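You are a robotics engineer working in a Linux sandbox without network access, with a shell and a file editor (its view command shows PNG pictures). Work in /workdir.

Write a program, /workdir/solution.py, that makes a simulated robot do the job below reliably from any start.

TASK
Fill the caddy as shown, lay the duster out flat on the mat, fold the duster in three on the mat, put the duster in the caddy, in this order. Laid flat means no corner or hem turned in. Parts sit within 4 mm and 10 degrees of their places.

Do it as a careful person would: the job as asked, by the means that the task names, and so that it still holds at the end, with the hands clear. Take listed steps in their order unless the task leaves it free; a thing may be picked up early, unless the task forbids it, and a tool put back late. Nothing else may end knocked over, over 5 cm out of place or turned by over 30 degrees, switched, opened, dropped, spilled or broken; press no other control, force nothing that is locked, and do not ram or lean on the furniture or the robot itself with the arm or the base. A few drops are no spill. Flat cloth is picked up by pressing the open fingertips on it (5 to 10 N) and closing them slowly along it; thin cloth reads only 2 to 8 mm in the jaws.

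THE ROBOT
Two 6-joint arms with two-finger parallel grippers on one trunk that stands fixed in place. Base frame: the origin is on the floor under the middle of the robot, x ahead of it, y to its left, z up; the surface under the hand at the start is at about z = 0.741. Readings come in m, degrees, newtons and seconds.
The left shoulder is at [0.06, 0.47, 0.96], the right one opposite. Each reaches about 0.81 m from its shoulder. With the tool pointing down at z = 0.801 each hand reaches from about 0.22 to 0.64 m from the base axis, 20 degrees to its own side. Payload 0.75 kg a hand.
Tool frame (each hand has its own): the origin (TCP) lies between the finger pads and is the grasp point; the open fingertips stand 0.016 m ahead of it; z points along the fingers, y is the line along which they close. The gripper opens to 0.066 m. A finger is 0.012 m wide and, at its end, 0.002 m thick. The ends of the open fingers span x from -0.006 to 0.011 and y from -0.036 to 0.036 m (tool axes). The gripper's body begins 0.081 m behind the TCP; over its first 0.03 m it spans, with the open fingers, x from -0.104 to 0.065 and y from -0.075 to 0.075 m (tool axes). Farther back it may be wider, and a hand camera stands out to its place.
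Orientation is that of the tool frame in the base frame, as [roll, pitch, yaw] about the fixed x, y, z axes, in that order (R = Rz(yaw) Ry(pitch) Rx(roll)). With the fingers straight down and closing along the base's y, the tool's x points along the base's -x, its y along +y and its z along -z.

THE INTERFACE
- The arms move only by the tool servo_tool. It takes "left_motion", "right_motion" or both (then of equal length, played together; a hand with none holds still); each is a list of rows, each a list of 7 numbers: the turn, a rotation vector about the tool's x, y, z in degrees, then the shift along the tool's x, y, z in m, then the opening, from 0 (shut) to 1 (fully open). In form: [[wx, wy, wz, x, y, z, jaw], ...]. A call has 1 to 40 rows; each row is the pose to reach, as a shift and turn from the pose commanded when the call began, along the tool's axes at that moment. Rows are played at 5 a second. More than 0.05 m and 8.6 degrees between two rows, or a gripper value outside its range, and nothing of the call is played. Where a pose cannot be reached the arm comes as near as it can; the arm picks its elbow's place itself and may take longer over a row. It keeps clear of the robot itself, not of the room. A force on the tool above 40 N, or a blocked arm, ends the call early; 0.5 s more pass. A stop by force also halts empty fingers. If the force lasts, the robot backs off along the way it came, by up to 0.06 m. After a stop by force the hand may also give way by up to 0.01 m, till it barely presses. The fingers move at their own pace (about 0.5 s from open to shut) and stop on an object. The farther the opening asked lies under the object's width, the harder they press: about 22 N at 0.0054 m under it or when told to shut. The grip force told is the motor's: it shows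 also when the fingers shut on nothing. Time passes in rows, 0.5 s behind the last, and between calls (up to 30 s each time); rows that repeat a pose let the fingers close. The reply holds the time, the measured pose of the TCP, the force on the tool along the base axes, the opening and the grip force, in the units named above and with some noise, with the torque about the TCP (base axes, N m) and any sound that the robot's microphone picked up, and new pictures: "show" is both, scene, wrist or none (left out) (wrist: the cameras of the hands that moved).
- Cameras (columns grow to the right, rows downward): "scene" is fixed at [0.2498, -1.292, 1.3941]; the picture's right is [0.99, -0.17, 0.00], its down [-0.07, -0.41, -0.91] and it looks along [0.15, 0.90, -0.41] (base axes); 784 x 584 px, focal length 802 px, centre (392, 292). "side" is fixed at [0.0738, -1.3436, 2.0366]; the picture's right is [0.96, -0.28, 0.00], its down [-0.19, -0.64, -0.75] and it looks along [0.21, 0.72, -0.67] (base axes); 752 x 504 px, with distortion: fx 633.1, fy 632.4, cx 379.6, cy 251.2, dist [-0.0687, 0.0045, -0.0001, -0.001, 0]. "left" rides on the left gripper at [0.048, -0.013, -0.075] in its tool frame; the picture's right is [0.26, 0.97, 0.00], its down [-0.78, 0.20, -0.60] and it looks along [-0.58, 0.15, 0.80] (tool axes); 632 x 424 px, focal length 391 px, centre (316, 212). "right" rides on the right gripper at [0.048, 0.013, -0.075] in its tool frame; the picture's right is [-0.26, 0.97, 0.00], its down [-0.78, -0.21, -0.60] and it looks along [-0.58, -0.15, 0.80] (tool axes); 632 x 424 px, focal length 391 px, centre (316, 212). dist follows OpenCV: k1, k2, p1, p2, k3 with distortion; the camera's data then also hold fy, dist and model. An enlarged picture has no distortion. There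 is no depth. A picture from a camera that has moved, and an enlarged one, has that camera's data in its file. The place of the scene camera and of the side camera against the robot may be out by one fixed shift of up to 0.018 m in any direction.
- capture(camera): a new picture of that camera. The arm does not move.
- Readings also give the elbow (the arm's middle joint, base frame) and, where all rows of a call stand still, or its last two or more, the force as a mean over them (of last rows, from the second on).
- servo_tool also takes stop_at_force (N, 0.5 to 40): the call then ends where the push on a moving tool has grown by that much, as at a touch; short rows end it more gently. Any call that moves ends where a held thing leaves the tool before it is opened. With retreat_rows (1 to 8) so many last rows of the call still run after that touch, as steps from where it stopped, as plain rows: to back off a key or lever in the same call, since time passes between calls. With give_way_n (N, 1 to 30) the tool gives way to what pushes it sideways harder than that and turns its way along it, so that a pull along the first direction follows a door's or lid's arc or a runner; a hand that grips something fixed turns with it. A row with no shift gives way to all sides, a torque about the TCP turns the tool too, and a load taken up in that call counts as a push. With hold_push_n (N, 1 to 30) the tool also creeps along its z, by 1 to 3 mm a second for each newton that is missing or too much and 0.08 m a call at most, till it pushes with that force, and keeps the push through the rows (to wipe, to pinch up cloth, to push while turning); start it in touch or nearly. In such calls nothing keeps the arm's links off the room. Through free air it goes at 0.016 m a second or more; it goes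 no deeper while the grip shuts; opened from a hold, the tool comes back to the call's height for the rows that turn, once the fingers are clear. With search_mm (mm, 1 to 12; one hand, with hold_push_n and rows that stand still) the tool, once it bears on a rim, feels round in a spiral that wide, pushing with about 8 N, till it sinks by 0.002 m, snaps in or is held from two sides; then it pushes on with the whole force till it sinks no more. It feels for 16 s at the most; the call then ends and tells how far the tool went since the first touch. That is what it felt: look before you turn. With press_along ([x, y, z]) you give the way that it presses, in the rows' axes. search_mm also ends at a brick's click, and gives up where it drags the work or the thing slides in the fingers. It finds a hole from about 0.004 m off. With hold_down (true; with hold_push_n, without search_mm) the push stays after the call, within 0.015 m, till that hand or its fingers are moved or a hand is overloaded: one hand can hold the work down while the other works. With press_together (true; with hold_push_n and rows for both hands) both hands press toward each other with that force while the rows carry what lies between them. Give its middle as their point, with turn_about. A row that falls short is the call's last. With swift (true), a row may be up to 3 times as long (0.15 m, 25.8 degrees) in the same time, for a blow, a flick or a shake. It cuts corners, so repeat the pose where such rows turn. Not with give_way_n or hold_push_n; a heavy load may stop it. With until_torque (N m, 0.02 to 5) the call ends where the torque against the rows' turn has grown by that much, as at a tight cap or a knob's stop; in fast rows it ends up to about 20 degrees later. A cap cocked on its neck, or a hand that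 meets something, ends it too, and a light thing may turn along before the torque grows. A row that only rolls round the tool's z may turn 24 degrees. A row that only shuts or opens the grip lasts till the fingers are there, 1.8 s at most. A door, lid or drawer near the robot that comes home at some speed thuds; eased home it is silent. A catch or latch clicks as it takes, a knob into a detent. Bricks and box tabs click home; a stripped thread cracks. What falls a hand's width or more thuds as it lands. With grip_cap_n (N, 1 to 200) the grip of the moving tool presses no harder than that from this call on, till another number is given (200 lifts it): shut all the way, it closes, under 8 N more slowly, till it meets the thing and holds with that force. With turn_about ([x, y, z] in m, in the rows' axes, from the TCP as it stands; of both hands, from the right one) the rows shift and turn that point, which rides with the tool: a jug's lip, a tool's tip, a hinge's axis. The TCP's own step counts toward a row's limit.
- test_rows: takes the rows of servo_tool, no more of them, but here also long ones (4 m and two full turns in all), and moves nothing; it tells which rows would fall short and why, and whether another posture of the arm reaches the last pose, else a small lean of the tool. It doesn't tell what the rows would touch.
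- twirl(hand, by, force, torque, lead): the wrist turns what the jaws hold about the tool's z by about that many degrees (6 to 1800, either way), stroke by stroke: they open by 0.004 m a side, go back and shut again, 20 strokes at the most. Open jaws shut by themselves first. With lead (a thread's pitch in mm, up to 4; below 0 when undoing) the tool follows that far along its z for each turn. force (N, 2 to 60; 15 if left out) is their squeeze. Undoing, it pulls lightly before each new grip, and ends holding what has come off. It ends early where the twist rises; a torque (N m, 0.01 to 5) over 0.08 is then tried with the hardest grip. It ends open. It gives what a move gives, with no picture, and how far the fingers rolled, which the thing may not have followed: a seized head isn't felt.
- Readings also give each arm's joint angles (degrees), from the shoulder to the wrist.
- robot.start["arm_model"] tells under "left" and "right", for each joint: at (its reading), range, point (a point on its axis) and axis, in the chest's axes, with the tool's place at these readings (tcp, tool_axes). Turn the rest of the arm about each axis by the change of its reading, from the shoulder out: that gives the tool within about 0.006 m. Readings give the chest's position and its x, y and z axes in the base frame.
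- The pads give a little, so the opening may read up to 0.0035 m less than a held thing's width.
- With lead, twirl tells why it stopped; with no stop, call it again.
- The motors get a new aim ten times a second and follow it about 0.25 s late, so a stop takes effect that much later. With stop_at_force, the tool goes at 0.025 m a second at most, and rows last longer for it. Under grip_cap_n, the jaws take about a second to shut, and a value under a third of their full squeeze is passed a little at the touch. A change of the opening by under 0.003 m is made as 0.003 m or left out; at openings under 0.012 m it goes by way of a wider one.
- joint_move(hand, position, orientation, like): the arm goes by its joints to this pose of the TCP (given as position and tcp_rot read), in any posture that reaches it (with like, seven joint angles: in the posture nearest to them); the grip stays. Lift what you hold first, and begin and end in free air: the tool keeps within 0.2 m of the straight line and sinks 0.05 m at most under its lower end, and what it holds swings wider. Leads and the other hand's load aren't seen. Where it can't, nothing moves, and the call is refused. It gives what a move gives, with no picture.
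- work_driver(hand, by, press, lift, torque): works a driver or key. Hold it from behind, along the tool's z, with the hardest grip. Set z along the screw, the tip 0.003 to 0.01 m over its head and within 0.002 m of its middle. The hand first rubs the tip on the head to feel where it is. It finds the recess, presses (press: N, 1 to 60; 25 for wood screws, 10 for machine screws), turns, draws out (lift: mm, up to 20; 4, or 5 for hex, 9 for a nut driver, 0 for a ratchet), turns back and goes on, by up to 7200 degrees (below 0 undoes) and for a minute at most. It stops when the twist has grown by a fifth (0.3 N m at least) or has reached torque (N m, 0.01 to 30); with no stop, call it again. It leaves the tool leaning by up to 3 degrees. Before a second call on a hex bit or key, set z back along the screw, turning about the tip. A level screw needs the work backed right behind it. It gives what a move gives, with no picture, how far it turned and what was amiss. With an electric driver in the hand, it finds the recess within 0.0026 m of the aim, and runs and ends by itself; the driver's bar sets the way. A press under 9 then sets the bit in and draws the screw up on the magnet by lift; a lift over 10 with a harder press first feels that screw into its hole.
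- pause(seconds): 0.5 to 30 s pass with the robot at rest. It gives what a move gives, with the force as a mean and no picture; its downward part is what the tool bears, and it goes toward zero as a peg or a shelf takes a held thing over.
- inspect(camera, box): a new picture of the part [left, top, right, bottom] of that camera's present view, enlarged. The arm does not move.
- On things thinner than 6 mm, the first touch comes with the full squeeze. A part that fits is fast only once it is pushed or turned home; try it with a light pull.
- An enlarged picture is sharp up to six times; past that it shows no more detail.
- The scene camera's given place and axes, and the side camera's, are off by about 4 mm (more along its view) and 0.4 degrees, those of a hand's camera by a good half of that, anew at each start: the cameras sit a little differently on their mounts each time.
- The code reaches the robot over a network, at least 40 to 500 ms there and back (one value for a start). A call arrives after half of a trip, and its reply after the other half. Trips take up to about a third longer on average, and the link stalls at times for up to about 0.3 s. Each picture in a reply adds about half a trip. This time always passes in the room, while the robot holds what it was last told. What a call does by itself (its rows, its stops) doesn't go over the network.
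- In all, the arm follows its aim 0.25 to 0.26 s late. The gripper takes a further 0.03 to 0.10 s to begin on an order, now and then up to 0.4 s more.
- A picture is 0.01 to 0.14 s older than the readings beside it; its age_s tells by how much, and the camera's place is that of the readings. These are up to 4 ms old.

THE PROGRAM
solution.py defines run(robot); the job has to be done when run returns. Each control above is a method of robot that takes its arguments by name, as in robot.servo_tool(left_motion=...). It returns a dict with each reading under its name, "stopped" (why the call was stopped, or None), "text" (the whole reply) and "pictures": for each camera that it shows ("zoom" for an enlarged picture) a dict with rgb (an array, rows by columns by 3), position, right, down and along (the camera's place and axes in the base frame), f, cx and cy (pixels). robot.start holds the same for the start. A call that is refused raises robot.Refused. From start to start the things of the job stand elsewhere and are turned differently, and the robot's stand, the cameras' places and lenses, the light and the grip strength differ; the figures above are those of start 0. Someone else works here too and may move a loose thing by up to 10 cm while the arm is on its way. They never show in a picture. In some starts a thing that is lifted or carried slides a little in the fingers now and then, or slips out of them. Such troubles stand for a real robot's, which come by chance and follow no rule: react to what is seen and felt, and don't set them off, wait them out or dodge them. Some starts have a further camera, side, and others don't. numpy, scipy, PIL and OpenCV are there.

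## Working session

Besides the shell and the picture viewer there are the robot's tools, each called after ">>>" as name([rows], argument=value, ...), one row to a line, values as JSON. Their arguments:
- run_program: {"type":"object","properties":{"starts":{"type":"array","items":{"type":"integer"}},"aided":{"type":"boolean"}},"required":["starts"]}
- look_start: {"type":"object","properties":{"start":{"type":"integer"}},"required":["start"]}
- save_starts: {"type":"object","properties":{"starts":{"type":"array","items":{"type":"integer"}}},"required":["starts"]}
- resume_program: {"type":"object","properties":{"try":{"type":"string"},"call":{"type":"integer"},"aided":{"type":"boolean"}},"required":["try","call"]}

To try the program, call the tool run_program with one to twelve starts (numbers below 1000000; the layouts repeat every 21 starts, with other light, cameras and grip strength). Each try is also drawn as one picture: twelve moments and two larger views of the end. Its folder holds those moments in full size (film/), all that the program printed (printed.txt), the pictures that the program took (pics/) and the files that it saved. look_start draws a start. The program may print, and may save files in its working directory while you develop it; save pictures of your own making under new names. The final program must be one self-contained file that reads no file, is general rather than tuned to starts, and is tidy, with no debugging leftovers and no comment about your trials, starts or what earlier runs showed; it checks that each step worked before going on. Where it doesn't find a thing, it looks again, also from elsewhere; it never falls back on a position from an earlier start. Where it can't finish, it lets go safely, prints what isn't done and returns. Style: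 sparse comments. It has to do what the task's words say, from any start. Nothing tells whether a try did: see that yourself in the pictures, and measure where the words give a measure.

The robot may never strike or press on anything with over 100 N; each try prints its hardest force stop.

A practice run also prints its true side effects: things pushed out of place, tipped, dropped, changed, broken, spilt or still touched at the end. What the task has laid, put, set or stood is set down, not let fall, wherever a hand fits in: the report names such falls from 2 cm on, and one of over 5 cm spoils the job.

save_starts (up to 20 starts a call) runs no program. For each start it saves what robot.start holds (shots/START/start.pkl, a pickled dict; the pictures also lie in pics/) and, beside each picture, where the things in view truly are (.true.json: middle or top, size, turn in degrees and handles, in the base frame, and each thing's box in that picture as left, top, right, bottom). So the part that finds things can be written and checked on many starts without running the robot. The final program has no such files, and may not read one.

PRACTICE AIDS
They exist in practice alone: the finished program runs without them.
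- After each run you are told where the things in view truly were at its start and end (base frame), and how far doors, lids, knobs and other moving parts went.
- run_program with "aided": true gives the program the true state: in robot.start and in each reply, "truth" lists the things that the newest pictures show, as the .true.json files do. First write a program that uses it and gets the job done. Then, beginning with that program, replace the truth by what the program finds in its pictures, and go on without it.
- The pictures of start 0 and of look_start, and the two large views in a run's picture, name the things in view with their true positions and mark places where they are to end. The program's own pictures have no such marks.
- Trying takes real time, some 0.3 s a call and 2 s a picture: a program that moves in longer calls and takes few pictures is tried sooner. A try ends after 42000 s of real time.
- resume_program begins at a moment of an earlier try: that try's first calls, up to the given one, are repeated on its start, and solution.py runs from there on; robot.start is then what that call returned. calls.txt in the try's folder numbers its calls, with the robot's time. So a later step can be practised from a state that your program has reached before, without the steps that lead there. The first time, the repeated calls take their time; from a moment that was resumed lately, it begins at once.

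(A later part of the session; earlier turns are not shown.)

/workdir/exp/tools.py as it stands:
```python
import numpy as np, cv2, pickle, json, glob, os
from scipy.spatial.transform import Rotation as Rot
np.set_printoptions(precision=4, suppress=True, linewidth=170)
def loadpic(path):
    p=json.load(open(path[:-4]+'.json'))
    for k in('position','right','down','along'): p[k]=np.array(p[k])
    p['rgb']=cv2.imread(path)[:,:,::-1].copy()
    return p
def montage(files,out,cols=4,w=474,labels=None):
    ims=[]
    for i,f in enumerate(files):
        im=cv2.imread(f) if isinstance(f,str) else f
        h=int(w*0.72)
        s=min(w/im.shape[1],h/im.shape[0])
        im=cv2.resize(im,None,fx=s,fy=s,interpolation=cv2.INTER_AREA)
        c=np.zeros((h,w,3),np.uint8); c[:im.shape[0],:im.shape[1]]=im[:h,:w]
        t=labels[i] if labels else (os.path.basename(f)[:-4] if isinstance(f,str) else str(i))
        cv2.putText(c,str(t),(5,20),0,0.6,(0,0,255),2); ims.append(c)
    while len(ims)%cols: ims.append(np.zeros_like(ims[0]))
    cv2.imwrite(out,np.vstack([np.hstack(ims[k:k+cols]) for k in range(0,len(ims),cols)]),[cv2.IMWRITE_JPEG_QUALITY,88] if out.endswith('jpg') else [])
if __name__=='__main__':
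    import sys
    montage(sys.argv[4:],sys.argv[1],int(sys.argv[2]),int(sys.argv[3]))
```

>>> run_program(starts=[1,2,3,6], aided=true)

```text
start 1: the program ran to its end; ended at 178 s after 125 calls; force stops 7, the hardest at 58 N; side effects: none; picture: runs/009_start1/film.png
truly, at the start (base frame, m): caddy middle [0.428, -0.366, 0.755], turned -91.0 degrees; beeswax tin middle [0.372, 0.317, 0.757], turned -152.0 degrees; cork rubbing block middle [0.358, 0.399, 0.758], turned 89.0 degrees; pale filler stick middle [0.317, 0.439, 0.765], turned 110.0 degrees; dark filler stick middle [0.273, 0.319, 0.765], turned -7.0 degrees; small oil bottle middle [0.281, 0.382, 0.781], turned -141.0 degrees; duster middle [0.534, 0.378, 0.752], its own corners [[0.413, 0.481, 0.741], [0.462, 0.261, 0.746], [0.633, 0.311, 0.742], [0.626, 0.48, 0.742]], 51% lying open; mat top [0.44, 0.015, 0.743], turned -90.0 degrees; caddy top [0.428, -0.398, 0.746], turned -91.0 degrees; leaflet middle [0.769, 0.22, 0.873], turned -90.0 degrees
truly, at the end (base frame, m): caddy middle [0.428, -0.366, 0.755], turned -91.0 degrees; beeswax tin middle [0.426, 0.288, 0.757], turned -153.0 degrees; cork rubbing block middle [0.358, 0.399, 0.758], turned 89.0 degrees; pale filler stick middle [0.317, 0.439, 0.765], turned 110.0 degrees; dark filler stick middle [0.273, 0.319, 0.765], turned -7.0 degrees; small oil bottle middle [0.281, 0.381, 0.781], turned -144.0 degrees; duster middle [0.351, -0.393, 0.762], its own corners [[0.448, -0.4, 0.747], [0.329, -0.353, 0.756], [0.341, -0.4, 0.747], [0.502, -0.439, 0.75]], 35% lying open; mat top [0.44, 0.015, 0.743], turned -90.0 degrees; caddy top [0.428, -0.398, 0.746], turned -91.0 degrees; forked post middle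 [0.33, -0.561, 0.75], turned 0.0 degrees; model slat middle [0.498, -0.5, 0.745], turned 0.0 degrees; crest rail middle [0.498, -0.556, 0.747], turned 0.0 degrees; model leg middle [0.31, -0.667, 0.768], turned -93.0 degrees; cherry plank middle [0.498, -0.61, 0.752], turned 0.0 degrees; dark plank middle [0.498, -0.653, 0.752], turned 0.0 degrees

start 2: the program ran to its end; ended at 173 s after 102 calls; force stops 0; side effects: none; picture: runs/009_start2/film.png
truly, at the start (base frame, m): caddy middle [0.431, -0.354, 0.755], turned -91.0 degrees; beeswax tin middle [0.295, 0.369, 0.757], turned -100.0 degrees; cork rubbing block middle [0.305, 0.453, 0.758], turned -177.0 degrees; pale filler stick middle [0.378, 0.318, 0.765], turned 72.0 degrees; dark filler stick middle [0.311, 0.298, 0.765], turned 113.0 degrees; small oil bottle middle [0.364, 0.408, 0.781], turned 61.0 degrees; duster middle [0.534, 0.378, 0.752], its own corners [[0.413, 0.481, 0.741], [0.462, 0.26, 0.746], [0.633, 0.311, 0.742], [0.626, 0.48, 0.742]], 51% lying open; mat top [0.44, 0.015, 0.743], turned -90.0 degrees; caddy top [0.431, -0.386, 0.746], turned -91.0 degrees; leaflet middle [0.769, 0.22, 0.873], turned -90.0 degrees
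truly, at the end (base frame, m): caddy middle [0.425, -0.355, 0.755], turned -92.0 degrees; beeswax tin middle [0.295, 0.369, 0.757], turned -100.0 degrees; cork rubbing block middle [0.305, 0.453, 0.758], turned -177.0 degrees; pale filler stick middle [0.378, 0.318, 0.765], turned 72.0 degrees; dark filler stick middle [0.311, 0.298, 0.765], turned 113.0 degrees; small oil bottle middle [0.364, 0.408, 0.781], turned 61.0 degrees; duster middle [0.37, -0.377, 0.762], its own corners [[0.441, -0.326, 0.751], [0.366, -0.389, 0.747], [0.386, -0.388, 0.747], [0.506, -0.399, 0.747]], 29% lying open; mat top [0.44, 0.015, 0.743], turned -90.0 degrees; caddy top [0.424, -0.387, 0.746], turned -92.0 degrees; forked post middle [0.33, -0.561, 0.75], turned 0.0 degrees; model slat middle [0.498, -0.5, 0.745], turned 0.0 degrees; model leg middle [0.31, -0.667, 0.768], turned -93.0 degrees; crest rail middle [0.498, -0.556, 0.747], turned 0.0 degrees; cherry plank middle [0.498, -0.61, 0.752], turned 0.0 degrees

start 3: the program ran to its end; ended at 356 s after 221 calls; force stops 11, the hardest at 60 N; side effects: none; picture: runs/009_start3/film.png
truly, at the start (base frame, m): caddy middle [0.425, -0.35, 0.755], turned -87.0 degrees; beeswax tin middle [0.327, 0.356, 0.757], turned -75.0 degrees; cork rubbing block middle [0.395, 0.435, 0.758], turned 137.0 degrees; pale filler stick middle [0.427, 0.336, 0.765], turned 91.0 degrees; dark filler stick middle [0.429, 0.278, 0.765], turned -4.0 degrees; small oil bottle middle [0.274, 0.291, 0.781], turned 145.0 degrees; duster middle [0.534, 0.378, 0.752], its own corners [[0.413, 0.481, 0.741], [0.462, 0.26, 0.746], [0.633, 0.311, 0.742], [0.626, 0.48, 0.742]], 51% lying open; mat top [0.44, 0.015,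 0.743], turned -90.0 degrees; caddy top [0.427, -0.382, 0.746], turned -87.0 degrees
truly, at the end (base frame, m): caddy middle [0.423, -0.353, 0.755], turned -87.0 degrees; beeswax tin middle [0.327, 0.356, 0.757], turned -75.0 degrees; cork rubbing block middle [0.409, 0.443, 0.752], turned 130.0 degrees; pale filler stick middle [0.359, 0.255, 0.751], turned -131.0 degrees; dark filler stick middle [0.406, 0.228, 0.751], turned 108.0 degrees; small oil bottle middle [0.274, 0.291, 0.781], turned 145.0 degrees; duster middle [0.461, 0.284, 0.754], its own corners [[0.355, 0.362, 0.742], [0.47, 0.232, 0.744], [0.617, 0.304, 0.741], [0.445, 0.346, 0.741]], 37% lying open; mat top [0.44, 0.015, 0.743], turned -90.0 degrees; caddy top [0.425, -0.385, 0.746], turned -87.0 degrees; forked post middle [0.33, -0.561, 0.75], turned 0.0 degrees; model slat middle [0.498, -0.5, 0.745], turned 0.0 degrees; model leg middle [0.31, -0.667, 0.768], turned -93.0 degrees; crest rail middle [0.498, -0.556, 0.747], turned 0.0 degrees; cherry plank middle [0.498, -0.61, 0.752], turned 0.0 degrees; model leg middle [0.318, -0.733, 0.768], turned -88.0 degrees; dark plank middle [0.498, -0.653, 0.752], turned 0.0 degrees

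start 6: the program ran to its end; ended at 150 s after 102 calls; force stops 1, the hardest at 40 N; side effects: none; picture: runs/009_start6/film.png
truly, at the start (base frame, m): caddy middle [0.456, -0.354, 0.755], turned -86.0 degrees; beeswax tin middle [0.359, 0.306, 0.757], turned 98.0 degrees; cork rubbing block middle [0.376, 0.382, 0.758], turned -84.0 degrees; pale filler stick middle [0.285, 0.343, 0.765], turned -25.0 degrees; dark filler stick middle [0.299, 0.466, 0.765], turned -80.0 degrees; small oil bottle middle [0.31, 0.399, 0.781], turned 162.0 degrees; duster middle [0.534, 0.378, 0.752], its own corners [[0.413, 0.481, 0.741], [0.462, 0.26, 0.746], [0.633, 0.311, 0.742], [0.626, 0.48, 0.742]], 51% lying open; mat top [0.44, 0.015, 0.743], turned -90.0 degrees; caddy top [0.459, -0.386, 0.746], turned -86.0 degrees
truly, at the end (base frame, m): caddy middle [0.443, -0.36, 0.755], turned -87.0 degrees; beeswax tin middle [0.359, 0.306, 0.757], turned 98.0 degrees; cork rubbing block middle [0.376, 0.382, 0.758], turned -84.0 degrees; pale filler stick middle [0.285, 0.343, 0.765], turned -25.0 degrees; dark filler stick middle [0.299, 0.466, 0.765], turned -80.0 degrees; small oil bottle middle [0.31, 0.399, 0.781], turned 162.0 degrees; duster middle [0.427, -0.401, 0.759], its own corners [[0.328, -0.366, 0.747], [0.405, -0.366, 0.748], [0.499, -0.416, 0.747], [0.587, -0.375, 0.751]], 46% lying open; mat top [0.44, 0.015, 0.743], turned -90.0 degrees; caddy top [0.445, -0.392, 0.746], turned -87.0 degrees; forked post middle [0.33, -0.561, 0.75], turned 0.0 degrees; model slat middle [0.498, -0.5, 0.745], turned 0.0 degrees; crest rail middle [0.498, -0.556, 0.747], turned 0.0 degrees; model leg middle [0.31, -0.667, 0.768], turned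 -93.0 degrees; cherry plank middle [0.498, -0.61, 0.752], turned 0.0 degrees; dark plank middle [0.498, -0.653, 0.752], turned 0.0 degrees; model leg middle [0.318, -0.733, 0.768], turned -88.0 degrees
```

```bash
cd /workdir; for d in runs/009*; do echo $d; grep -v "checkp\|press" $d/notes.txt | sed 's/array//g; s/np.float64//g' | cut -c1-150; done; grep press runs/009_start1/notes.txt| sed 's/array//g; s/np.float64//g'
```

```text
runs/009_start1
[19 t=18 w=40] start duster [[0.413, 0.481, 0.741], [0.462, 0.261, 0.746], [0.633, 0.311, 0.742], [0.626, 0.48, 0.742]] 0.51 0.786
[24 t=31 w=91] shut [('left', 0.0035, 3.0)]
[30 t=42 w=149] dragged duster [[0.251, 0.14, 0.75], [0.364, -0.072, 0.744], [0.539, 0.085, 0.744], [0.502, 0.251, 0.747]] 0.77 0.772
[30 t=42 w=149] OUT OF REACH right [0.5147 0.0895 0.745 ]
[38 t=55 w=203] slid [('left', ([-6.4,  7.9,  2.6]), ([-1.7,  4.2, -1. ])), ('right', ([11.5,  7.1, -5.9]), ([-5.8, -1.1,  0.9]))]
[41 t=58 w=214] slid duster [[0.404, 0.112, 0.749], [0.328, -0.095, 0.746], [0.577, -0.138, 0.744], [0.652, 0.007, 0.741]] 0.74 0.765
[41 t=58 w=214] [[127.0, -32.0], [51.0, 41.0], [20.0, -2.0], [95.0, -137.0]]
[41 t=58 w=214] OUT OF REACH left [ 0.6281 -0.0066  0.745 ]
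[47 t=69 w=252] STOPPED stopped in row 7 (left hand): the force on the tool passed its limit at 40 N (the readings are from after the stop); the comma
[60 t=82 w=305] STOPPED stopped in row 4 (left hand): the force on the tool passed its limit at 51 N (the readings are from after the stop); the comma
[61 t=85 w=320] slid [('left', ([-1.2, -8.2,  6.7]), ([-4.2, -5.3,  2. ])), ('right', ([9.6, 9.5, 2.2]), ([ 1.6, -0.5, -1.2]))]
[64 t=90 w=333] slid duster [[0.359, 0.103, 0.75], [0.294, -0.114, 0.744], [0.547, -0.132, 0.744], [0.621, 0.017, 0.746]] 0.79 0.77
[64 t=90 w=333] [[82.0, -41.0], [17.0, 22.0], [-10.0, 4.0], [64.0, -127.0]]
[72 t=101 w=401] slid [('left', ([ 13.5, -10.5,   7.8]), ([ 105.4, -105.1,    0.1])), ('right', ([-8.9, -1.1,  6.7]), ([-9.7,  9.2, -0.6]))]
[75 t=105 w=415] slid duster [[0.337, 0.108, 0.746], [0.292, -0.117, 0.745], [0.541, -0.133, 0.744], [0.544, 0.059, 0.746]] 0.67 0.774
[75 t=105 w=415] [[60.0, -36.0], [15.0, 19.0], [-16.0, 3.0], [-13.0, -85.0]]
[79 t=112 w=437] STOPPED stopped in row 8 (right hand): the force on the tool passed its limit at 58 N (the readings are from after the stop); the com
[80 t=114 w=442] STOPPED stopped in row 3 (right hand): the force on the tool passed its limit at 45 N (the readings are from after the stop); the com
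[81 t=115 w=446] STOPPED stopped in row 3 (right hand): the force on the tool passed its limit at 48 N (the readings are from after the stop); the com
[82 t=116 w=450] STOPPED stopped in row 3 (right hand): the force on the tool passed its limit at 48 N (the readings are from after the stop); the com
[83 t=117 w=454] shut [('left', 0.0, 15.6), ('right', 0.0, 14.3)]
[84 t=119 w=461] STOPPED stopped in row 8 (left hand): the force on the tool passed its limit at 48 N (the readings are from after the stop); the comm
[84 t=119 w=461] held [('left', 0.0, 0.0), ('right', 0.0, 14.4)]
[85 t=119 w=463] over duster [[0.337, 0.108, 0.746], [0.292, -0.117, 0.745], [0.541, -0.133, 0.744], [0.544, 0.059, 0.746]] 0.67 0.774
[89 t=125 w=478] folded duster [[0.337, 0.108, 0.746], [0.292, -0.117, 0.745], [0.541, -0.133, 0.744], [0.544, 0.059, 0.746]] 0.67 0.774
[97 t=133 w=498] shut [('left', 0.0138, 0.1), ('right', 0.014, 0.1)]
[98 t=135 w=502] held [('left', 0.0, 16.1), ('right', 0.0, 16.6)]
[99 t=135 w=504] over duster [[0.337, 0.108, 0.746], [0.292, -0.117, 0.745], [0.541, -0.133, 0.744], [0.544, 0.059, 0.746]] 0.67 0.774
[103 t=139 w=512] folded duster [[0.337, 0.108, 0.746], [0.292, -0.117, 0.745], [0.541, -0.133, 0.744], [0.544, 0.059, 0.746]] 0.67 0.774
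[111 t=154 w=595] shut [('right', 0.0025, 2.8)]
[113 t=159 w=639] 0.0021
[114 t=159 w=641] hung duster [[0.394, -0.018, 0.857], [0.367, -0.019, 0.985], [0.417, -0.017, 0.971], [0.499, 0.015, 0.852]] 0.19 1.097
[118 t=165 w=694] above duster [[0.573, -0.393, 0.792], [0.56, -0.348, 0.922], [0.562, -0.396, 0.89], [0.625, -0.434, 0.766]] 0.16 1.024
[120 t=171 w=742] laid duster [[0.447, -0.4, 0.747], [0.328, -0.352, 0.758], [0.342, -0.4, 0.747], [0.499, -0.44, 0.751]] 0.35 0.793
[125 t=178 w=778] end duster [[0.448, -0.4, 0.747], [0.329, -0.353, 0.756], [0.341, -0.4, 0.747], [0.502, -0.439, 0.75]] 0.35 0.794
[125 t=178 w=778] end
runs/009_start2
[19 t=21 w=48] start duster [[0.413, 0.481, 0.741], [0.462, 0.26, 0.746], [0.633, 0.311, 0.742], [0.626, 0.48, 0.742]] 0.51 0.786
[25 t=32 w=80] shut [('left', 0.0018, 25.9)]
[31 t=42 w=137] dragged duster [[0.286, 0.156, 0.748], [0.363, -0.1, 0.744], [0.534, 0.059, 0.744], [0.553, 0.211, 0.746]] 0.77 0.767
[36 t=53 w=182] slid [('left', ([-5.2, 11.4,  6.8]), ([3.4, 1.3, 0.4])), ('right', ([11. ,  9.2, -5. ]), ([-4.2,  4.7, -0.8]))]
[39 t=57 w=195] slid duster [[0.276, 0.145, 0.745], [0.361, -0.102, 0.744], [0.537, -0.015, 0.744], [0.551, 0.127, 0.745]] 0.66 0.772
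[39 t=57 w=195] [[-1.0, 4.0], [84.0, 37.0], [-20.0, 124.0], [-6.0, -14.0]]
[47 t=69 w=242] slid [('left', ([-19. ,  11. ,   4.7]), ([-2.6, -4.5,  0.8])), ('right', ([ 8.2, 10.5, -4.1]), ([ 2.5,  0.7, -0.3]))]
[50 t=73 w=254] slid duster [[0.287, 0.136, 0.747], [0.289, -0.135, 0.745], [0.506, -0.021, 0.744], [0.564, 0.14, 0.745]] 0.8 0.779
[50 t=73 w=254] [[10.0, -5.0], [12.0, 4.0], [-51.0, 118.0], [7.0, -1.0]]
[55 t=83 w=300] slid [('left', ([  9.1, -11. ,  -4. ]), ([ 2.7, -1.8,  0.1])), ('right', ([15.1, 13.3, -3.4]), ([-4.3,  5. , -1. ]))]
[58 t=86 w=311] slid duster [[0.288, 0.137, 0.745], [0.291, -0.134, 0.745], [0.521, -0.057, 0.744], [0.562, 0.095, 0.744]] 0.75 0.769
[58 t=86 w=311] [[11.0, -4.0], [14.0, 5.0], [-36.0, 82.0], [5.0, -46.0]]
[62 t=94 w=324] STOPPED stopped in row 1 (left hand): the arm was blocked (hand on the other arm); the commanded pose is now the measured one
[66 t=103 w=370] shut [('left', 0.0037, 3.9), ('right', 0.0, 20.0)]
[67 t=105 w=378] STOPPED stopped in row 4 (left hand): the held thing left the tool; the commanded pose is now the measured one
[67 t=105 w=378] held [('left', 0.0, 20.2), ('right', 0.0, 20.2)]
[68 t=105 w=380] over duster [[0.291, 0.138, 0.746], [0.291, -0.134, 0.745], [0.521, -0.057, 0.744], [0.564, 0.102, 0.744]] 0.77 0.77
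[72 t=111 w=392] folded duster [[0.291, 0.138, 0.746], [0.291, -0.134, 0.745], [0.521, -0.057, 0.744], [0.564, 0.102, 0.744]] 0.77 0.77
[76 t=123 w=477] shut [('left', 0.0048, 2.9), ('right', 0.0044, 2.8)]
[77 t=125 w=491] STOPPED stopped in row 4 (left hand): the held thing left the tool; the commanded pose is now the measured one
[77 t=125 w=491] held [('left', 0.0, 20.6), ('right', 0.0016, 25.9)]
[78 t=125 w=494] over duster [[0.288, 0.127, 0.752], [0.331, -0.12, 0.761], [0.521, -0.057, 0.744], [0.564, 0.102, 0.745]] 0.75 0.784
[82 t=131 w=511] folded duster [[0.289, 0.128, 0.753], [0.311, -0.137, 0.744], [0.521, -0.057, 0.744], [0.564, 0.102, 0.745]] 0.77 0.77
[88 t=147 w=587] shut [('right', 0.0035, 5.2)]
[90 t=152 w=629] 0.0016
[91 t=152 w=632] hung duster [[0.346, 0.053, 0.843], [0.432, 0.04, 0.949], [0.428, 0.023, 0.933], [0.476, 0.055, 0.851]] 0.16 1.065
[95 t=159 w=689] above duster [[0.563, -0.339, 0.83], [0.574, -0.383, 0.933], [0.557, -0.397, 0.891], [0.622, -0.405, 0.807]] 0.15 1.046
[97 t=165 w=741] laid duster [[0.444, -0.325, 0.752], [0.37, -0.387, 0.747], [0.389, -0.389, 0.747], [0.51, -0.4, 0.756]] 0.28 0.795
[102 t=173 w=774] end duster [[0.441, -0.326, 0.751], [0.366, -0.389, 0.747], [0.386, -0.388, 0.747], [0.506, -0.399, 0.747]] 0.29 0.798
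[102 t=173 w=774] end
runs/009_start3
[19 t=19 w=45] start duster [[0.413, 0.481, 0.741], [0.462, 0.26, 0.746], [0.633, 0.311, 0.742], [0.626, 0.48, 0.742]] 0.51 0.786
[24 t=29 w=67] shut [('left', 0.0, 20.0)]
[30 t=39 w=94] dragged duster [[0.414, 0.496, 0.743], [0.464, 0.265, 0.741], [0.633, 0.31, 0.742], [0.626, 0.48, 0.742]] 0.53 0.786
[30 t=39 w=94] OUT OF REACH right [0.6097 0.3248 0.745 ]
[36 t=50 w=114] STOPPED stopped in row 5 (right hand): the force on the tool passed its limit at 60 N (the readings are from after the stop); the comm
[37 t=52 w=120] STOPPED stopped in row 5 (right hand): the force on the tool passed its limit at 40 N (the readings are from after the stop); the comm
[38 t=55 w=132] STOPPED stopped in row 11 (left hand): the force on the tool passed its limit at 40 N (the readings are from after the stop); the comm
[39 t=57 w=146] STOPPED stopped in row 5 (right hand): the force on the tool passed its limit at 40 N (the readings are from after the stop); the comm
[40 t=58 w=157] STOPPED stopped in row 3 (right hand): the force on the tool passed its limit at 40 N (the readings are from after the stop); the comm
[40 t=58 w=157] slid [('left', ([-6.9, -1.3,  1.4]), ([0., 0., 0.])), ('right', ([5.6, 6.9, 2.4]), ([0., 0., 0.]))]
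[43 t=62 w=166] slid duster [[0.418, 0.484, 0.743], [0.464, 0.265, 0.741], [0.634, 0.31, 0.742], [0.626, 0.48, 0.742]] 0.51 0.786
[43 t=62 w=166] [[141.0, 342.0], [187.0, 403.0], [77.0, 448.0], [69.0, 338.0]]
[43 t=62 w=166] OUT OF REACH right [0.4779 0.287  0.745 ]
[44 t=66 w=173] STOPPED stopped in row 17 (right hand): the force on the tool passed its limit at 40 N (the readings are from after the stop); the com
[46 t=71 w=182] STOPPED stopped in row 6 (right hand): the force on the tool passed its limit at 41 N (the readings are from after the stop); the comm
[48 t=75 w=190] STOPPED stopped in row 3 (right hand): the force on the tool passed its limit at 40 N (the readings are from after the stop); the comm
[73 t=109 w=301] STOPPED stopped in row 16 (right hand): the force on the tool passed its limit at 40 N (the readings are from after the stop); the co
[73 t=109 w=301] slid [('left', ([-0.5,  0.2, -0.1]), ([0., 0., 0.])), ('right', ([-2. , -5.5,  0.9]), ([0., 0., 0.]))]
[76 t=112 w=316] slid duster [[0.418, 0.484, 0.743], [0.464, 0.265, 0.741], [0.631, 0.301, 0.742], [0.627, 0.481, 0.741]] 0.53 0.786
[76 t=112 w=316] [[141.0, 342.0], [187.0, 403.0], [74.0, 439.0], [70.0, 339.0]]
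[76 t=112 w=316] OUT OF REACH right [0.6082 0.3166 0.745 ]
[94 t=136 w=498] STOPPED stopped in row 4 (right hand): the arm was blocked; the commanded pose is now the measured one
[108 t=164 w=760] STOPPED stopped in row 24 (left hand): the force on the tool passed its limit at 40 N (the readings are from after the stop); the co
[108 t=164 w=760] slid [('left', ([ 5.9, -2.4,  2.1]), ([0., 0., 0.])), ('right', ([-6.3, -7.1,  1.8]), ([0., 0., 0.]))]
[111 t=168 w=783] slid duster [[0.355, 0.362, 0.742], [0.47, 0.232, 0.744], [0.617, 0.304, 0.741], [0.445, 0.346, 0.741]] 0.37 0.792
[111 t=168 w=783] [[78.0, 220.0], [193.0, 370.0], [60.0, 442.0], [-112.0, 204.0]]
[111 t=168 w=784] OUT OF REACH right [0.5903 0.2972 0.745 ]
[139 t=211 w=915] shut [('left', 0.0137, 0.1), ('right', 0.0144, 0.1)]
[139 t=211 w=915] OUT OF REACH right [0.4809 0.1308 0.7323]
[139 t=211 w=915] OUT OF REACH right [0.4892 0.1428 0.7356]
[139 t=211 w=915] OUT OF REACH right [0.4975 0.1547 0.7389]
[139 t=211 w=915] OUT OF REACH right [0.5058 0.1667 0.7422]
[139 t=211 w=915] OUT OF REACH right [0.5141 0.1786 0.7455]
[139 t=211 w=915] OUT OF REACH right [0.5224 0.1905 0.7488]
[139 t=211 w=915] OUT OF REACH right [0.5307 0.2025 0.7521]
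[139 t=211 w=915] OUT OF REACH right [0.539  0.2144 0.7554]
[139 t=211 w=915] OUT OF REACH right [0.5473 0.2264 0.7587]
[139 t=211 w=915] OUT OF REACH right [0.5556 0.2383 0.7619]
[139 t=211 w=915] OUT OF REACH right [0.5639 0.2503 0.7652]
[139 t=211 w=915] OUT OF REACH right [0.5722 0.2622 0.7685]
[139 t=211 w=915] OUT OF REACH right [0.5805 0.2742 0.7718]
[139 t=211 w=915] OUT OF REACH right [0.5778 0.263  0.7809]
[139 t=211 w=915] OUT OF REACH right [0.5751 0.2518 0.7899]
[139 t=211 w=915] OUT OF REACH right [0.5723 0.2406 0.799 ]
[139 t=211 w=915] OUT OF REACH right [0.5696 0.2294 0.808 ]
[139 t=211 w=915] OUT OF REACH right [0.5669 0.2182 0.8171]
[139 t=211 w=915] OUT OF REACH right [0.5643 0.2078 0.8097]
[139 t=211 w=915] OUT OF REACH right [0.5618 0.1974 0.8023]
[139 t=211 w=915] OUT OF REACH right [0.5592 0.187  0.7949]
[139 t=211 w=915] OUT OF REACH right [0.5567 0.1766 0.7875]
[139 t=211 w=915] OUT OF REACH right [0.5542 0.1662 0.7801]
[139 t=211 w=915] OUT OF REACH right [0.5521 0.1579 0.7707]
[139 t=211 w=915] OUT OF REACH right [0.5501 0.1497 0.7613]
[139 t=211 w=915] OUT OF REACH right [0.5481 0.1414 0.752 ]
[145 t=219 w=949] held [('left', 0.0, 25.3), ('right', 0.0, 22.3)]
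[146 t=219 w=951] over duster [[0.355, 0.362, 0.742], [0.47, 0.232, 0.744], [0.617, 0.304, 0.741], [0.445, 0.346, 0.741]] 0.37 0.792
[150 t=225 w=967] folded duster [[0.355, 0.362, 0.742], [0.47, 0.232, 0.744], [0.617, 0.304, 0.741], [0.445, 0.346, 0.741]] 0.37 0.792
[150 t=225 w=967] OUT OF REACH right [0.4485 0.2466 0.745 ]
[190 t=296 w=1179] shut [('left', 0.0, 23.6), ('right', 0.0, 25.1)]
[190 t=296 w=1179] OUT OF REACH right [0.326  0.0232 1.3419]
[190 t=296 w=1179] OUT OF REACH right [0.3289 0.029  1.3286]
[190 t=296 w=1179] OUT OF REACH right [0.3318 0.0348 1.3154]
[190 t=296 w=1179] OUT OF REACH right [0.3347 0.0406 1.3021]
[190 t=296 w=1179] OUT OF REACH right [0.3375 0.0463 1.2888]
[190 t=296 w=1179] OUT OF REACH right [0.3404 0.0521 1.2756]
[190 t=296 w=1179] OUT OF REACH right [0.3433 0.0579 1.2623]
[190 t=296 w=1179] OUT OF REACH right [0.3462 0.0637 1.2491]
[190 t=296 w=1179] OUT OF REACH right [0.3491 0.0694 1.2358]
[190 t=296 w=1179] OUT OF REACH right [0.352  0.0752 1.2226]
[190 t=296 w=1179] OUT OF REACH right [0.3549 0.081  1.2093]
[190 t=296 w=1179] OUT OF REACH right [0.3578 0.0867 1.196 ]
[190 t=296 w=1179] OUT OF REACH right [0.3607 0.0925 1.1828]
[190 t=296 w=1179] OUT OF REACH right [0.3636 0.0983 1.1695]
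[190 t=296 w=1179] OUT OF REACH right [0.3665 0.1041 1.1563]
[190 t=296 w=1179] OUT OF REACH right [0.3694 0.1098 1.143 ]
[190 t=296 w=1179] OUT OF REACH right [0.3723 0.1156 1.1298]
[190 t=296 w=1179] OUT OF REACH right [0.3752 0.1214 1.1165]
[190 t=296 w=1179] OUT OF REACH right [0.3781 0.1272 1.1032]
[190 t=296 w=1179] OUT OF REACH right [0.381  0.1329 1.09  ]
[190 t=296 w=1179] OUT OF REACH right [0.3839 0.1387 1.0767]
[190 t=296 w=1179] OUT OF REACH right [0.3868 0.1445 1.0635]
[190 t=296 w=1179] OUT OF REACH right [0.3897 0.1503 1.0502]
[190 t=296 w=1179] OUT OF REACH right [0.3926 0.156  1.037 ]
[190 t=296 w=1179] OUT OF REACH right [0.3955 0.1618 1.0237]
[190 t=296 w=1179] OUT OF REACH right [0.3984 0.1676 1.0104]
[190 t=296 w=1179] OUT OF REACH right [0.4012 0.1734 0.9972]
[190 t=296 w=1179] OUT OF REACH right [0.4041 0.1791 0.9839]
[190 t=296 w=1179] OUT OF REACH right [0.407  0.1849 0.9707]
[190 t=296 w=1179] OUT OF REACH right [0.4099 0.1907 0.9574]
[190 t=296 w=1179] OUT OF REACH right [0.4128 0.1965 0.9442]
[190 t=296 w=1179] OUT OF REACH right [0.4157 0.2022 0.9309]
[190 t=296 w=1179] OUT OF REACH right [0.4186 0.208  0.9176]
[190 t=296 w=1179] OUT OF REACH right [0.4215 0.2138 0.9044]
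[190 t=296 w=1179] OUT OF REACH right [0.4244 0.2196 0.8911]
[190 t=296 w=1179] OUT OF REACH right [0.4273 0.2253 0.8779]
[190 t=296 w=1179] OUT OF REACH right [0.4302 0.2311 0.8646]
[190 t=296 w=1179] OUT OF REACH right [0.4331 0.2369 0.8514]
[190 t=296 w=1179] OUT OF REACH right [0.436  0.2427 0.8381]
[190 t=296 w=1179] OUT OF REACH right [0.4389 0.2484 0.8248]
[190 t=296 w=1179] OUT OF REACH right [0.4418 0.2542 0.8116]
[190 t=296 w=1179] OUT OF REACH right [0.4447 0.26   0.7983]
[190 t=296 w=1179] OUT OF REACH right [0.4476 0.2658 0.7851]
[190 t=296 w=1179] OUT OF REACH right [0.4505 0.2715 0.7718]
[190 t=296 w=1179] OUT OF REACH right [0.4532 0.2827 0.7809]
[190 t=296 w=1179] OUT OF REACH right [0.4559 0.2939 0.7899]
[190 t=296 w=1179] OUT OF REACH right [0.4587 0.3051 0.799 ]
[190 t=296 w=1179] OUT OF REACH right [0.4614 0.3163 0.808 ]
[190 t=296 w=1179] OUT OF REACH right [0.4641 0.3275 0.8171]
[190 t=296 w=1179] OUT OF REACH right [0.4667 0.3379 0.8097]
[190 t=296 w=1179] OUT OF REACH right [0.4692 0.3483 0.8023]
[190 t=296 w=1179] OUT OF REACH right [0.4718 0.3587 0.7949]
[190 t=296 w=1179] OUT OF REACH right [0.4743 0.3691 0.7875]
[190 t=296 w=1179] OUT OF REACH right [0.4768 0.3795 0.7801]
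[190 t=296 w=1179] OUT OF REACH right [0.4789 0.3878 0.7707]
[190 t=296 w=1179] OUT OF REACH right [0.4809 0.396  0.7613]
[190 t=296 w=1179] OUT OF REACH right [0.4829 0.4043 0.752 ]
[193 t=302 w=1195] held [('left', 0.0, 24.1), ('right', 0.0, 24.9)]
[194 t=302 w=1197] over duster [[0.355, 0.362, 0.742], [0.47, 0.232, 0.744], [0.617, 0.304, 0.741], [0.445, 0.346, 0.741]] 0.37 0.792
[198 t=308 w=1214] folded duster [[0.355, 0.362, 0.742], [0.47, 0.232, 0.744], [0.617, 0.304, 0.741], [0.445, 0.346, 0.741]] 0.37 0.792
[199 t=311 w=1221] OUT OF REACH right [0.4165 0.2862 0.748 ]
[200 t=312 w=1225] STOPPED stopped in row 2 (right hand): the arm was blocked (forearm on something outside); the commanded pose is now the measured o
[201 t=313 w=1228] STOPPED stopped in row 3 (right hand): the arm was blocked; the commanded pose is now the measured one
[202 t=314 w=1232] STOPPED stopped in row 3 (right hand): the arm was blocked (forearm on something outside); the commanded pose is now the measured o
[203 t=315 w=1237] STOPPED stopped in row 3 (right hand): the arm was blocked (forearm on something outside); the commanded pose is now the measured o
[204 t=317 w=1241] STOPPED stopped in row 3 (right hand): the arm was blocked (hand on something outside); the commanded pose is now the measured one
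[205 t=318 w=1244] shut [('right', 0.0, 24.4)]
[206 t=318 w=1246] OUT OF REACH right [0.4246 0.1591 0.8429]
[206 t=318 w=1246] OUT OF REACH right [0.4234 0.1816 0.8368]
[206 t=318 w=1246] OUT OF REACH right [0.4223 0.204  0.8306]
[206 t=318 w=1246] OUT OF REACH right [0.4211 0.2265 0.8245]
[206 t=318 w=1246] OUT OF REACH right [0.42   0.2489 0.8184]
[206 t=318 w=1246] OUT OF REACH right [0.4188 0.2713 0.8123]
[206 t=318 w=1246] OUT OF REACH right [0.4177 0.2938 0.8061]
[206 t=318 w=1246] OUT OF REACH right [0.4165 0.3162 0.8   ]
[206 t=318 w=1246] OUT OF REACH right [0.4165 0.33   0.8188]
[206 t=318 w=1246] OUT OF REACH right [0.4165 0.3437 0.8375]
[206 t=318 w=1246] OUT OF REACH right [0.4165 0.3575 0.8562]
[206 t=318 w=1246] OUT OF REACH right [0.4165 0.3712 0.875 ]
[206 t=318 w=1246] OUT OF REACH right [0.4165 0.385  0.8938]
[206 t=318 w=1246] OUT OF REACH right [0.4165 0.3987 0.9125]
[206 t=318 w=1246] OUT OF REACH right [0.4165 0.4125 0.9313]
[206 t=318 w=1246] OUT OF REACH right [0.4165 0.4262 0.95  ]
[206 t=318 w=1246] OUT OF REACH right [0.4165 0.4222 0.97  ]
[206 t=318 w=1246] OUT OF REACH right [0.4165 0.4182 0.99  ]
[206 t=318 w=1246] OUT OF REACH right [0.4165 0.4142 1.01  ]
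[206 t=318 w=1246] OUT OF REACH right [0.4165 0.4102 1.03  ]
[206 t=318 w=1246] OUT OF REACH right [0.4165 0.4062 1.05  ]
[209 t=334 w=1297] 0.0
[210 t=334 w=1299] hung duster [[0.355, 0.362, 0.742], [0.47, 0.232, 0.744], [0.617, 0.304, 0.741], [0.445, 0.346, 0.741]] 0.37 0.792
[211 t=334 w=1301] OUT OF REACH right [0.3418 0.1646 0.9786]
[211 t=334 w=1301] OUT OF REACH right [0.3493 0.1817 0.9937]
[211 t=334 w=1301] OUT OF REACH right [0.3567 0.1989 1.0089]
[211 t=334 w=1301] OUT OF REACH right [0.3642 0.2161 1.024 ]
[211 t=334 w=1301] OUT OF REACH right [0.3717 0.2332 1.0392]
[211 t=334 w=1301] OUT OF REACH right [0.3792 0.2504 1.0543]
[211 t=334 w=1301] OUT OF REACH right [0.3866 0.2675 1.0694]
[211 t=334 w=1301] OUT OF REACH right [0.3941 0.2847 1.0846]
[211 t=334 w=1301] OUT OF REACH right [0.4016 0.3019 1.0997]
[211 t=334 w=1301] OUT OF REACH right [0.409  0.319  1.1149]
[211 t=334 w=1301] OUT OF REACH right [0.4165 0.3362 1.13  ]
[211 t=334 w=1301] OUT OF REACH right [0.4196 0.3115 1.13  ]
[211 t=334 w=1301] OUT OF REACH right [0.4227 0.2868 1.13  ]
[211 t=334 w=1301] OUT OF REACH right [0.4258 0.2622 1.13  ]
[211 t=334 w=1301] OUT OF REACH right [0.4289 0.2375 1.13  ]
[211 t=334 w=1301] OUT OF REACH right [0.4319 0.2128 1.13  ]
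[211 t=334 w=1301] OUT OF REACH right [0.435  0.1881 1.13  ]
[211 t=334 w=1301] OUT OF REACH right [0.4381 0.1634 1.13  ]
[211 t=334 w=1301] OUT OF REACH right [0.4412 0.1387 1.13  ]
[211 t=334 w=1301] OUT OF REACH right [0.4443 0.1141 1.13  ]
[211 t=334 w=1301] OUT OF REACH right [0.4474 0.0894 1.13  ]
[211 t=334 w=1301] OUT OF REACH right [0.4505 0.0647 1.13  ]
[211 t=334 w=1301] OUT OF REACH right [0.4536 0.04   1.13  ]
[211 t=334 w=1301] OUT OF REACH right [0.4567 0.0153 1.13  ]
[211 t=334 w=1301] OUT OF REACH right [ 0.4597 -0.0094  1.13  ]
[212 t=336 w=1307] STOPPED stopped in row 5 (right hand): the force on the tool passed its limit at 54 N (the readings are from after the stop); the c
[214 t=344 w=1327] above duster [[0.355, 0.362, 0.742], [0.47, 0.232, 0.744], [0.617, 0.304, 0.741], [0.445, 0.346, 0.741]] 0.37 0.792
[216 t=349 w=1341] laid duster [[0.355, 0.362, 0.742], [0.47, 0.232, 0.744], [0.617, 0.304, 0.741], [0.445, 0.346, 0.741]] 0.37 0.792
[221 t=355 w=1356] end duster [[0.355, 0.362, 0.742], [0.47, 0.232, 0.744], [0.617, 0.304, 0.741], [0.445, 0.346, 0.741]] 0.37 0.792
[221 t=355 w=1356] end
runs/009_start6
[19 t=18 w=41] start duster [[0.413, 0.481, 0.741], [0.462, 0.26, 0.746], [0.633, 0.311, 0.742], [0.626, 0.48, 0.742]] 0.51 0.786
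[25 t=28 w=71] shut [('left', 0.0018, 32.6)]
[31 t=38 w=123] dragged duster [[0.292, 0.158, 0.746], [0.367, -0.102, 0.744], [0.539, 0.056, 0.744], [0.555, 0.208, 0.746]] 0.76 0.765
[37 t=49 w=169] slid [('left', ([ 8.5, -5.7,  5.4]), ([ 5.5,  1.9, -1.3])), ('right', ([10.5, 10.7, -6.3]), ([-5.5,  4.1, -0.6]))]
[40 t=52 w=180] slid duster [[0.275, 0.146, 0.746], [0.346, -0.114, 0.744], [0.523, -0.019, 0.744], [0.55, 0.111, 0.745]] 0.67 0.767
[40 t=52 w=180] [[-2.0, 6.0], [69.0, 26.0], [-34.0, 121.0], [-7.0, -29.0]]
[46 t=61 w=213] slid [('left', ([ 16.2, -13.6,  -5.1]), ([-0.9, -3.6,  0.2])), ('right', ([ 8.6, 10.3, -3.7]), ([ 3.2,  1.7, -1.1]))]
[49 t=64 w=225] slid duster [[0.28, 0.129, 0.746], [0.278, -0.146, 0.746], [0.494, -0.025, 0.744], [0.554, 0.122, 0.745]] 0.77 0.769
[49 t=64 w=225] [[3.0, -11.0], [1.0, -6.0], [-63.0, 115.0], [-3.0, -18.0]]
[55 t=74 w=266] slid [('left', ([  6.2, -11.4,  -5. ]), ([ 0.7, -1. , -1.5])), ('right', ([14.7, 13.2, -5. ]), ([-3.5,  5.2, -0.9]))]
[58 t=78 w=276] slid duster [[0.28, 0.138, 0.745], [0.287, -0.14, 0.746], [0.509, -0.05, 0.744], [0.551, 0.088, 0.745]] 0.75 0.765
[58 t=78 w=276] [[3.0, -2.0], [10.0, -0.0], [-48.0, 90.0], [-6.0, -52.0]]
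[61 t=84 w=288] STOPPED stopped in row 1 (left hand): the arm was blocked (hand on the other arm); the commanded pose is now the measured one
[65 t=88 w=310] shut [('left', 0.0, 26.0), ('right', 0.0, 26.4)]
[66 t=92 w=321] held [('left', 0.0, 25.7), ('right', 0.0, 25.4)]
[67 t=92 w=323] over duster [[0.28, 0.138, 0.745], [0.287, -0.14, 0.746], [0.509, -0.049, 0.744], [0.55, 0.097, 0.745]] 0.77 0.765
[70 t=95 w=336] STOPPED stopped in row 4 (left hand): the force on the tool passed its limit at 40 N (the readings are from after the stop) (hand on t
[71 t=95 w=337] folded duster [[0.281, 0.138, 0.745], [0.287, -0.14, 0.746], [0.509, -0.049, 0.744], [0.55, 0.097, 0.745]] 0.77 0.765
[77 t=107 w=404] shut [('left', 0.0, 25.4), ('right', 0.0045, 3.7)]
[78 t=111 w=436] held [('left', 0.0, 25.7), ('right', 0.0018, 33.2)]
[79 t=111 w=438] over duster [[0.277, 0.005, 0.745], [0.445, -0.17, 0.744], [0.517, -0.044, 0.744], [0.528, 0.102, 0.745]] 0.6 0.776
[83 t=117 w=467] folded duster [[0.277, 0.005, 0.745], [0.47, -0.181, 0.744], [0.517, -0.044, 0.744], [0.528, 0.102, 0.745]] 0.61 0.775
[88 t=127 w=502] shut [('right', 0.002, 33.1)]
[90 t=131 w=534] 0.0018
[91 t=131 w=535] hung duster [[0.355, 0.002, 0.906], [0.421, -0.015, 0.984], [0.421, 0.01, 0.853], [0.466, 0.051, 0.803]] 0.17 1.077
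[95 t=138 w=599] above duster [[0.581, -0.304, 0.905], [0.611, -0.38, 0.94], [0.597, -0.396, 0.8], [0.64, -0.354, 0.767]] 0.17 1.045
[97 t=144 w=655] laid duster [[0.341, -0.364, 0.747], [0.417, -0.364, 0.749], [0.512, -0.411, 0.747], [0.597, -0.368, 0.751]] 0.46 0.794
[102 t=150 w=688] end duster [[0.328, -0.366, 0.747], [0.405, -0.366, 0.748], [0.499, -0.416, 0.747], [0.587, -0.375, 0.751]] 0.46 0.795
[102 t=150 w=688] end
[23 t=25 w=54] press [('left', 6.5, ([ 5.2, -1.4, 10.2]), ([ 0.1,  1. , -0.6]))]
[35 t=49 w=162] press [('left', 4, ([ 0.6, -0.3,  4. ]), ([-1. ,  3.2,  4.9])), ('right', 4, ([-4.3, -3.9,  4.2]), ([-2.1, -1. , 12. ]))]
[36 t=50 w=165] press [('left', (8.0), ([ 2.8, -2.5,  4.1]), ([-1.5,  3.1,  3.2])), ('right', (7.8), ([4.5, 6.8, 2.1]), ([-4.8, -4.3,  2.6]))]
[37 t=50 w=169] press [('left', (11.9), ([ 1.5, -0.2,  4.6]), ([-2.1,  4.5,  0.4])), ('right', (13.7), ([4.6, 8.3, 5.6]), ([-5.3, -5.3, -1.2]))]
[47 t=69 w=252] press [('left', 4, ([ 15. , -10.9,   5.3]), ([0., 0., 0.])), ('right', 4, ([3.5, 3.7, 0.5]), ([0., 0., 0.]))]
[48 t=70 w=258] press [('left', (6.7), ([-21.6,  18.5,  13.2]), ([ 336.3, -274.2,  146.9])), ('right', (11.5), ([0.3, 1.4, 3.6]), ([-3.5, -3.3, 21.9]))]
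[60 t=82 w=305] press [('left', (1.5), ([-3.8,  0.2,  1. ]), ([0., 0., 0.])), ('right', (15.9), ([5.1, 6.1, 0.4]), ([0., 0., 0.]))]
[69 t=97 w=372] press [('left', 4, ([-16. ,  16.5,  10.4]), ([ 92.6, -91.9,  -0.4])), ('right', 4, ([3.3, 2.5, 4.2]), ([-0.7,  1.2,  6.8]))]
[70 t=98 w=378] press [('left', (1.6), ([ 1.8, -3.1,  8.4]), ([ 93.1, -92.6,  -0.3])), ('right', (7.8), ([-0.6, -0.4,  3.7]), ([-2.2, -0.3,  1.4]))]
[71 t=99 w=384] press [('left', (1.2), ([-8.7,  7.9,  9.6]), ([ 93.2, -92.6,  -0.3])), ('right', (12.1), ([-10.5,  -8.1,   7.9]), ([-2.9, -0.7, -0.8]))]
[80 t=114 w=442] press [('left', 6.5, ([ 6.1, -2.4, -8.5]), ([0., 0., 0.])), ('right', 6.5, ([2.6, 0.6, 8.1]), ([0., 0., 0.]))]
[81 t=115 w=446] press [('left', (25.5), ([ 6.2, -2.6, -9. ]), ([0., 0., 0.])), ('right', (8.9), ([3.6, 2.8, 7.3]), ([0., 0., 0.]))]
[82 t=116 w=450] press [('left', (45.0), ([ 6.3, -2.6, -9.5]), ([0., 0., 0.])), ('right', (12.1), ([5.6, 4.2, 5.4]), ([0., 0., 0.]))]
[94 t=130 w=492] press [('left', 6.5, ([ 0.7,  0.9, -6.5]), ([-81.8, 110.1, 292.1])), ('right', 6.5, ([ 5. ,  6. , -0.3]), ([-35. , -96.6, 280.3]))]
[95 t=131 w=494] press [('left', (23.5), ([  8.3, -10.3,   4.8]), ([-80.4, 115.6, 283.2])), ('right', (17.3), ([8.2, 9.7, 3.5]), ([ -33.6, -100.3,  275.4]))]
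[96 t=132 w=496] press [('left', (29.2), ([  7.6, -10.4,   3.8]), ([-79.4, 117.9, 278.3])), ('right', (24.3), ([5.7, 9.4, 4.8]), ([ -32.3, -101.9,  272.2]))]
[109 t=147 w=530] press [('right', 7.5, ([ 1.4, -0.9,  8.6]), ([-12.5,   0. ,  -0. ]))]
[110 t=148 w=536] press [('right', (10.4), ([-3.4, -4.1, 11.7]), ([-12.3,   0.2,  -0.2]))]
```

```bash
cd /workdir; python3 exp/tools.py v/m.jpg 4 480 $(ls runs/009_start2/pics/*right.png | tail -8 | head -4) $(ls runs/009_start6/pics/*right.png | tail -8 | head -4); grep "press" runs/009_start3/notes.txt | head -2 | sed 's/array//g; s/np.float64//g'; grep "press" runs/009_start2/notes.txt | head -6 | sed 's/array//g; s/np.float64//g'
```

```text
[23 t=27 w=58] press [('left', 6.5, ([-1.1, -0.2, 11.3]), ([-0.8, -1.2,  0.8]))]
[37 t=52 w=120] press [('left', 4, ([12.6, -2.3, -7.2]), ([0., 0., 0.])), ('right', 4, ([ 6.9, 10.3,  1.9]), ([0., 0., 0.]))]
[23 t=29 w=60] press [('left', 6.5, ([-2.9,  0.4, 13.1]), ([-0.2, -0.5,  0.9]))]
[24 t=30 w=65] press [('left', (3.9), ([-9.9,  3.8, 11.4]), ([ 0.1, -0.4,  0.9]))]
[35 t=49 w=153] press [('left', 4, ([ 1. , -2.9,  9.7]), ([-1.3, -1.3,  0.4])), ('right', 4, ([-13.9, -19.6,   9.7]), ([ 1.4, -1.2,  0.8]))]
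[44 t=65 w=213] press [('left', 4, ([ 1.1, -2.1,  8.2]), ([ 0.2, -1.6,  0.4])), ('right', 4, ([-1.9, -3.8, 10.9]), ([-1.3, -3.7, -0.4]))]
[45 t=66 w=220] press [('left', (3.8), ([ 0.2, -0.7, 10.9]), ([ 0.3, -1.6,  0.3])), ('right', (1.1), ([ -9.1, -10.1,   7.6]), ([-1.1, -3.6, -0.4]))]
[46 t=67 w=226] press [('left', (0.9), ([-11.9,   8.1,   8. ]), ([ 0.2, -1.6,  0.4])), ('right', (1.5), ([ -8.7, -10.3,   7.9]), ([-1.1, -3.4, -0.3]))]
```

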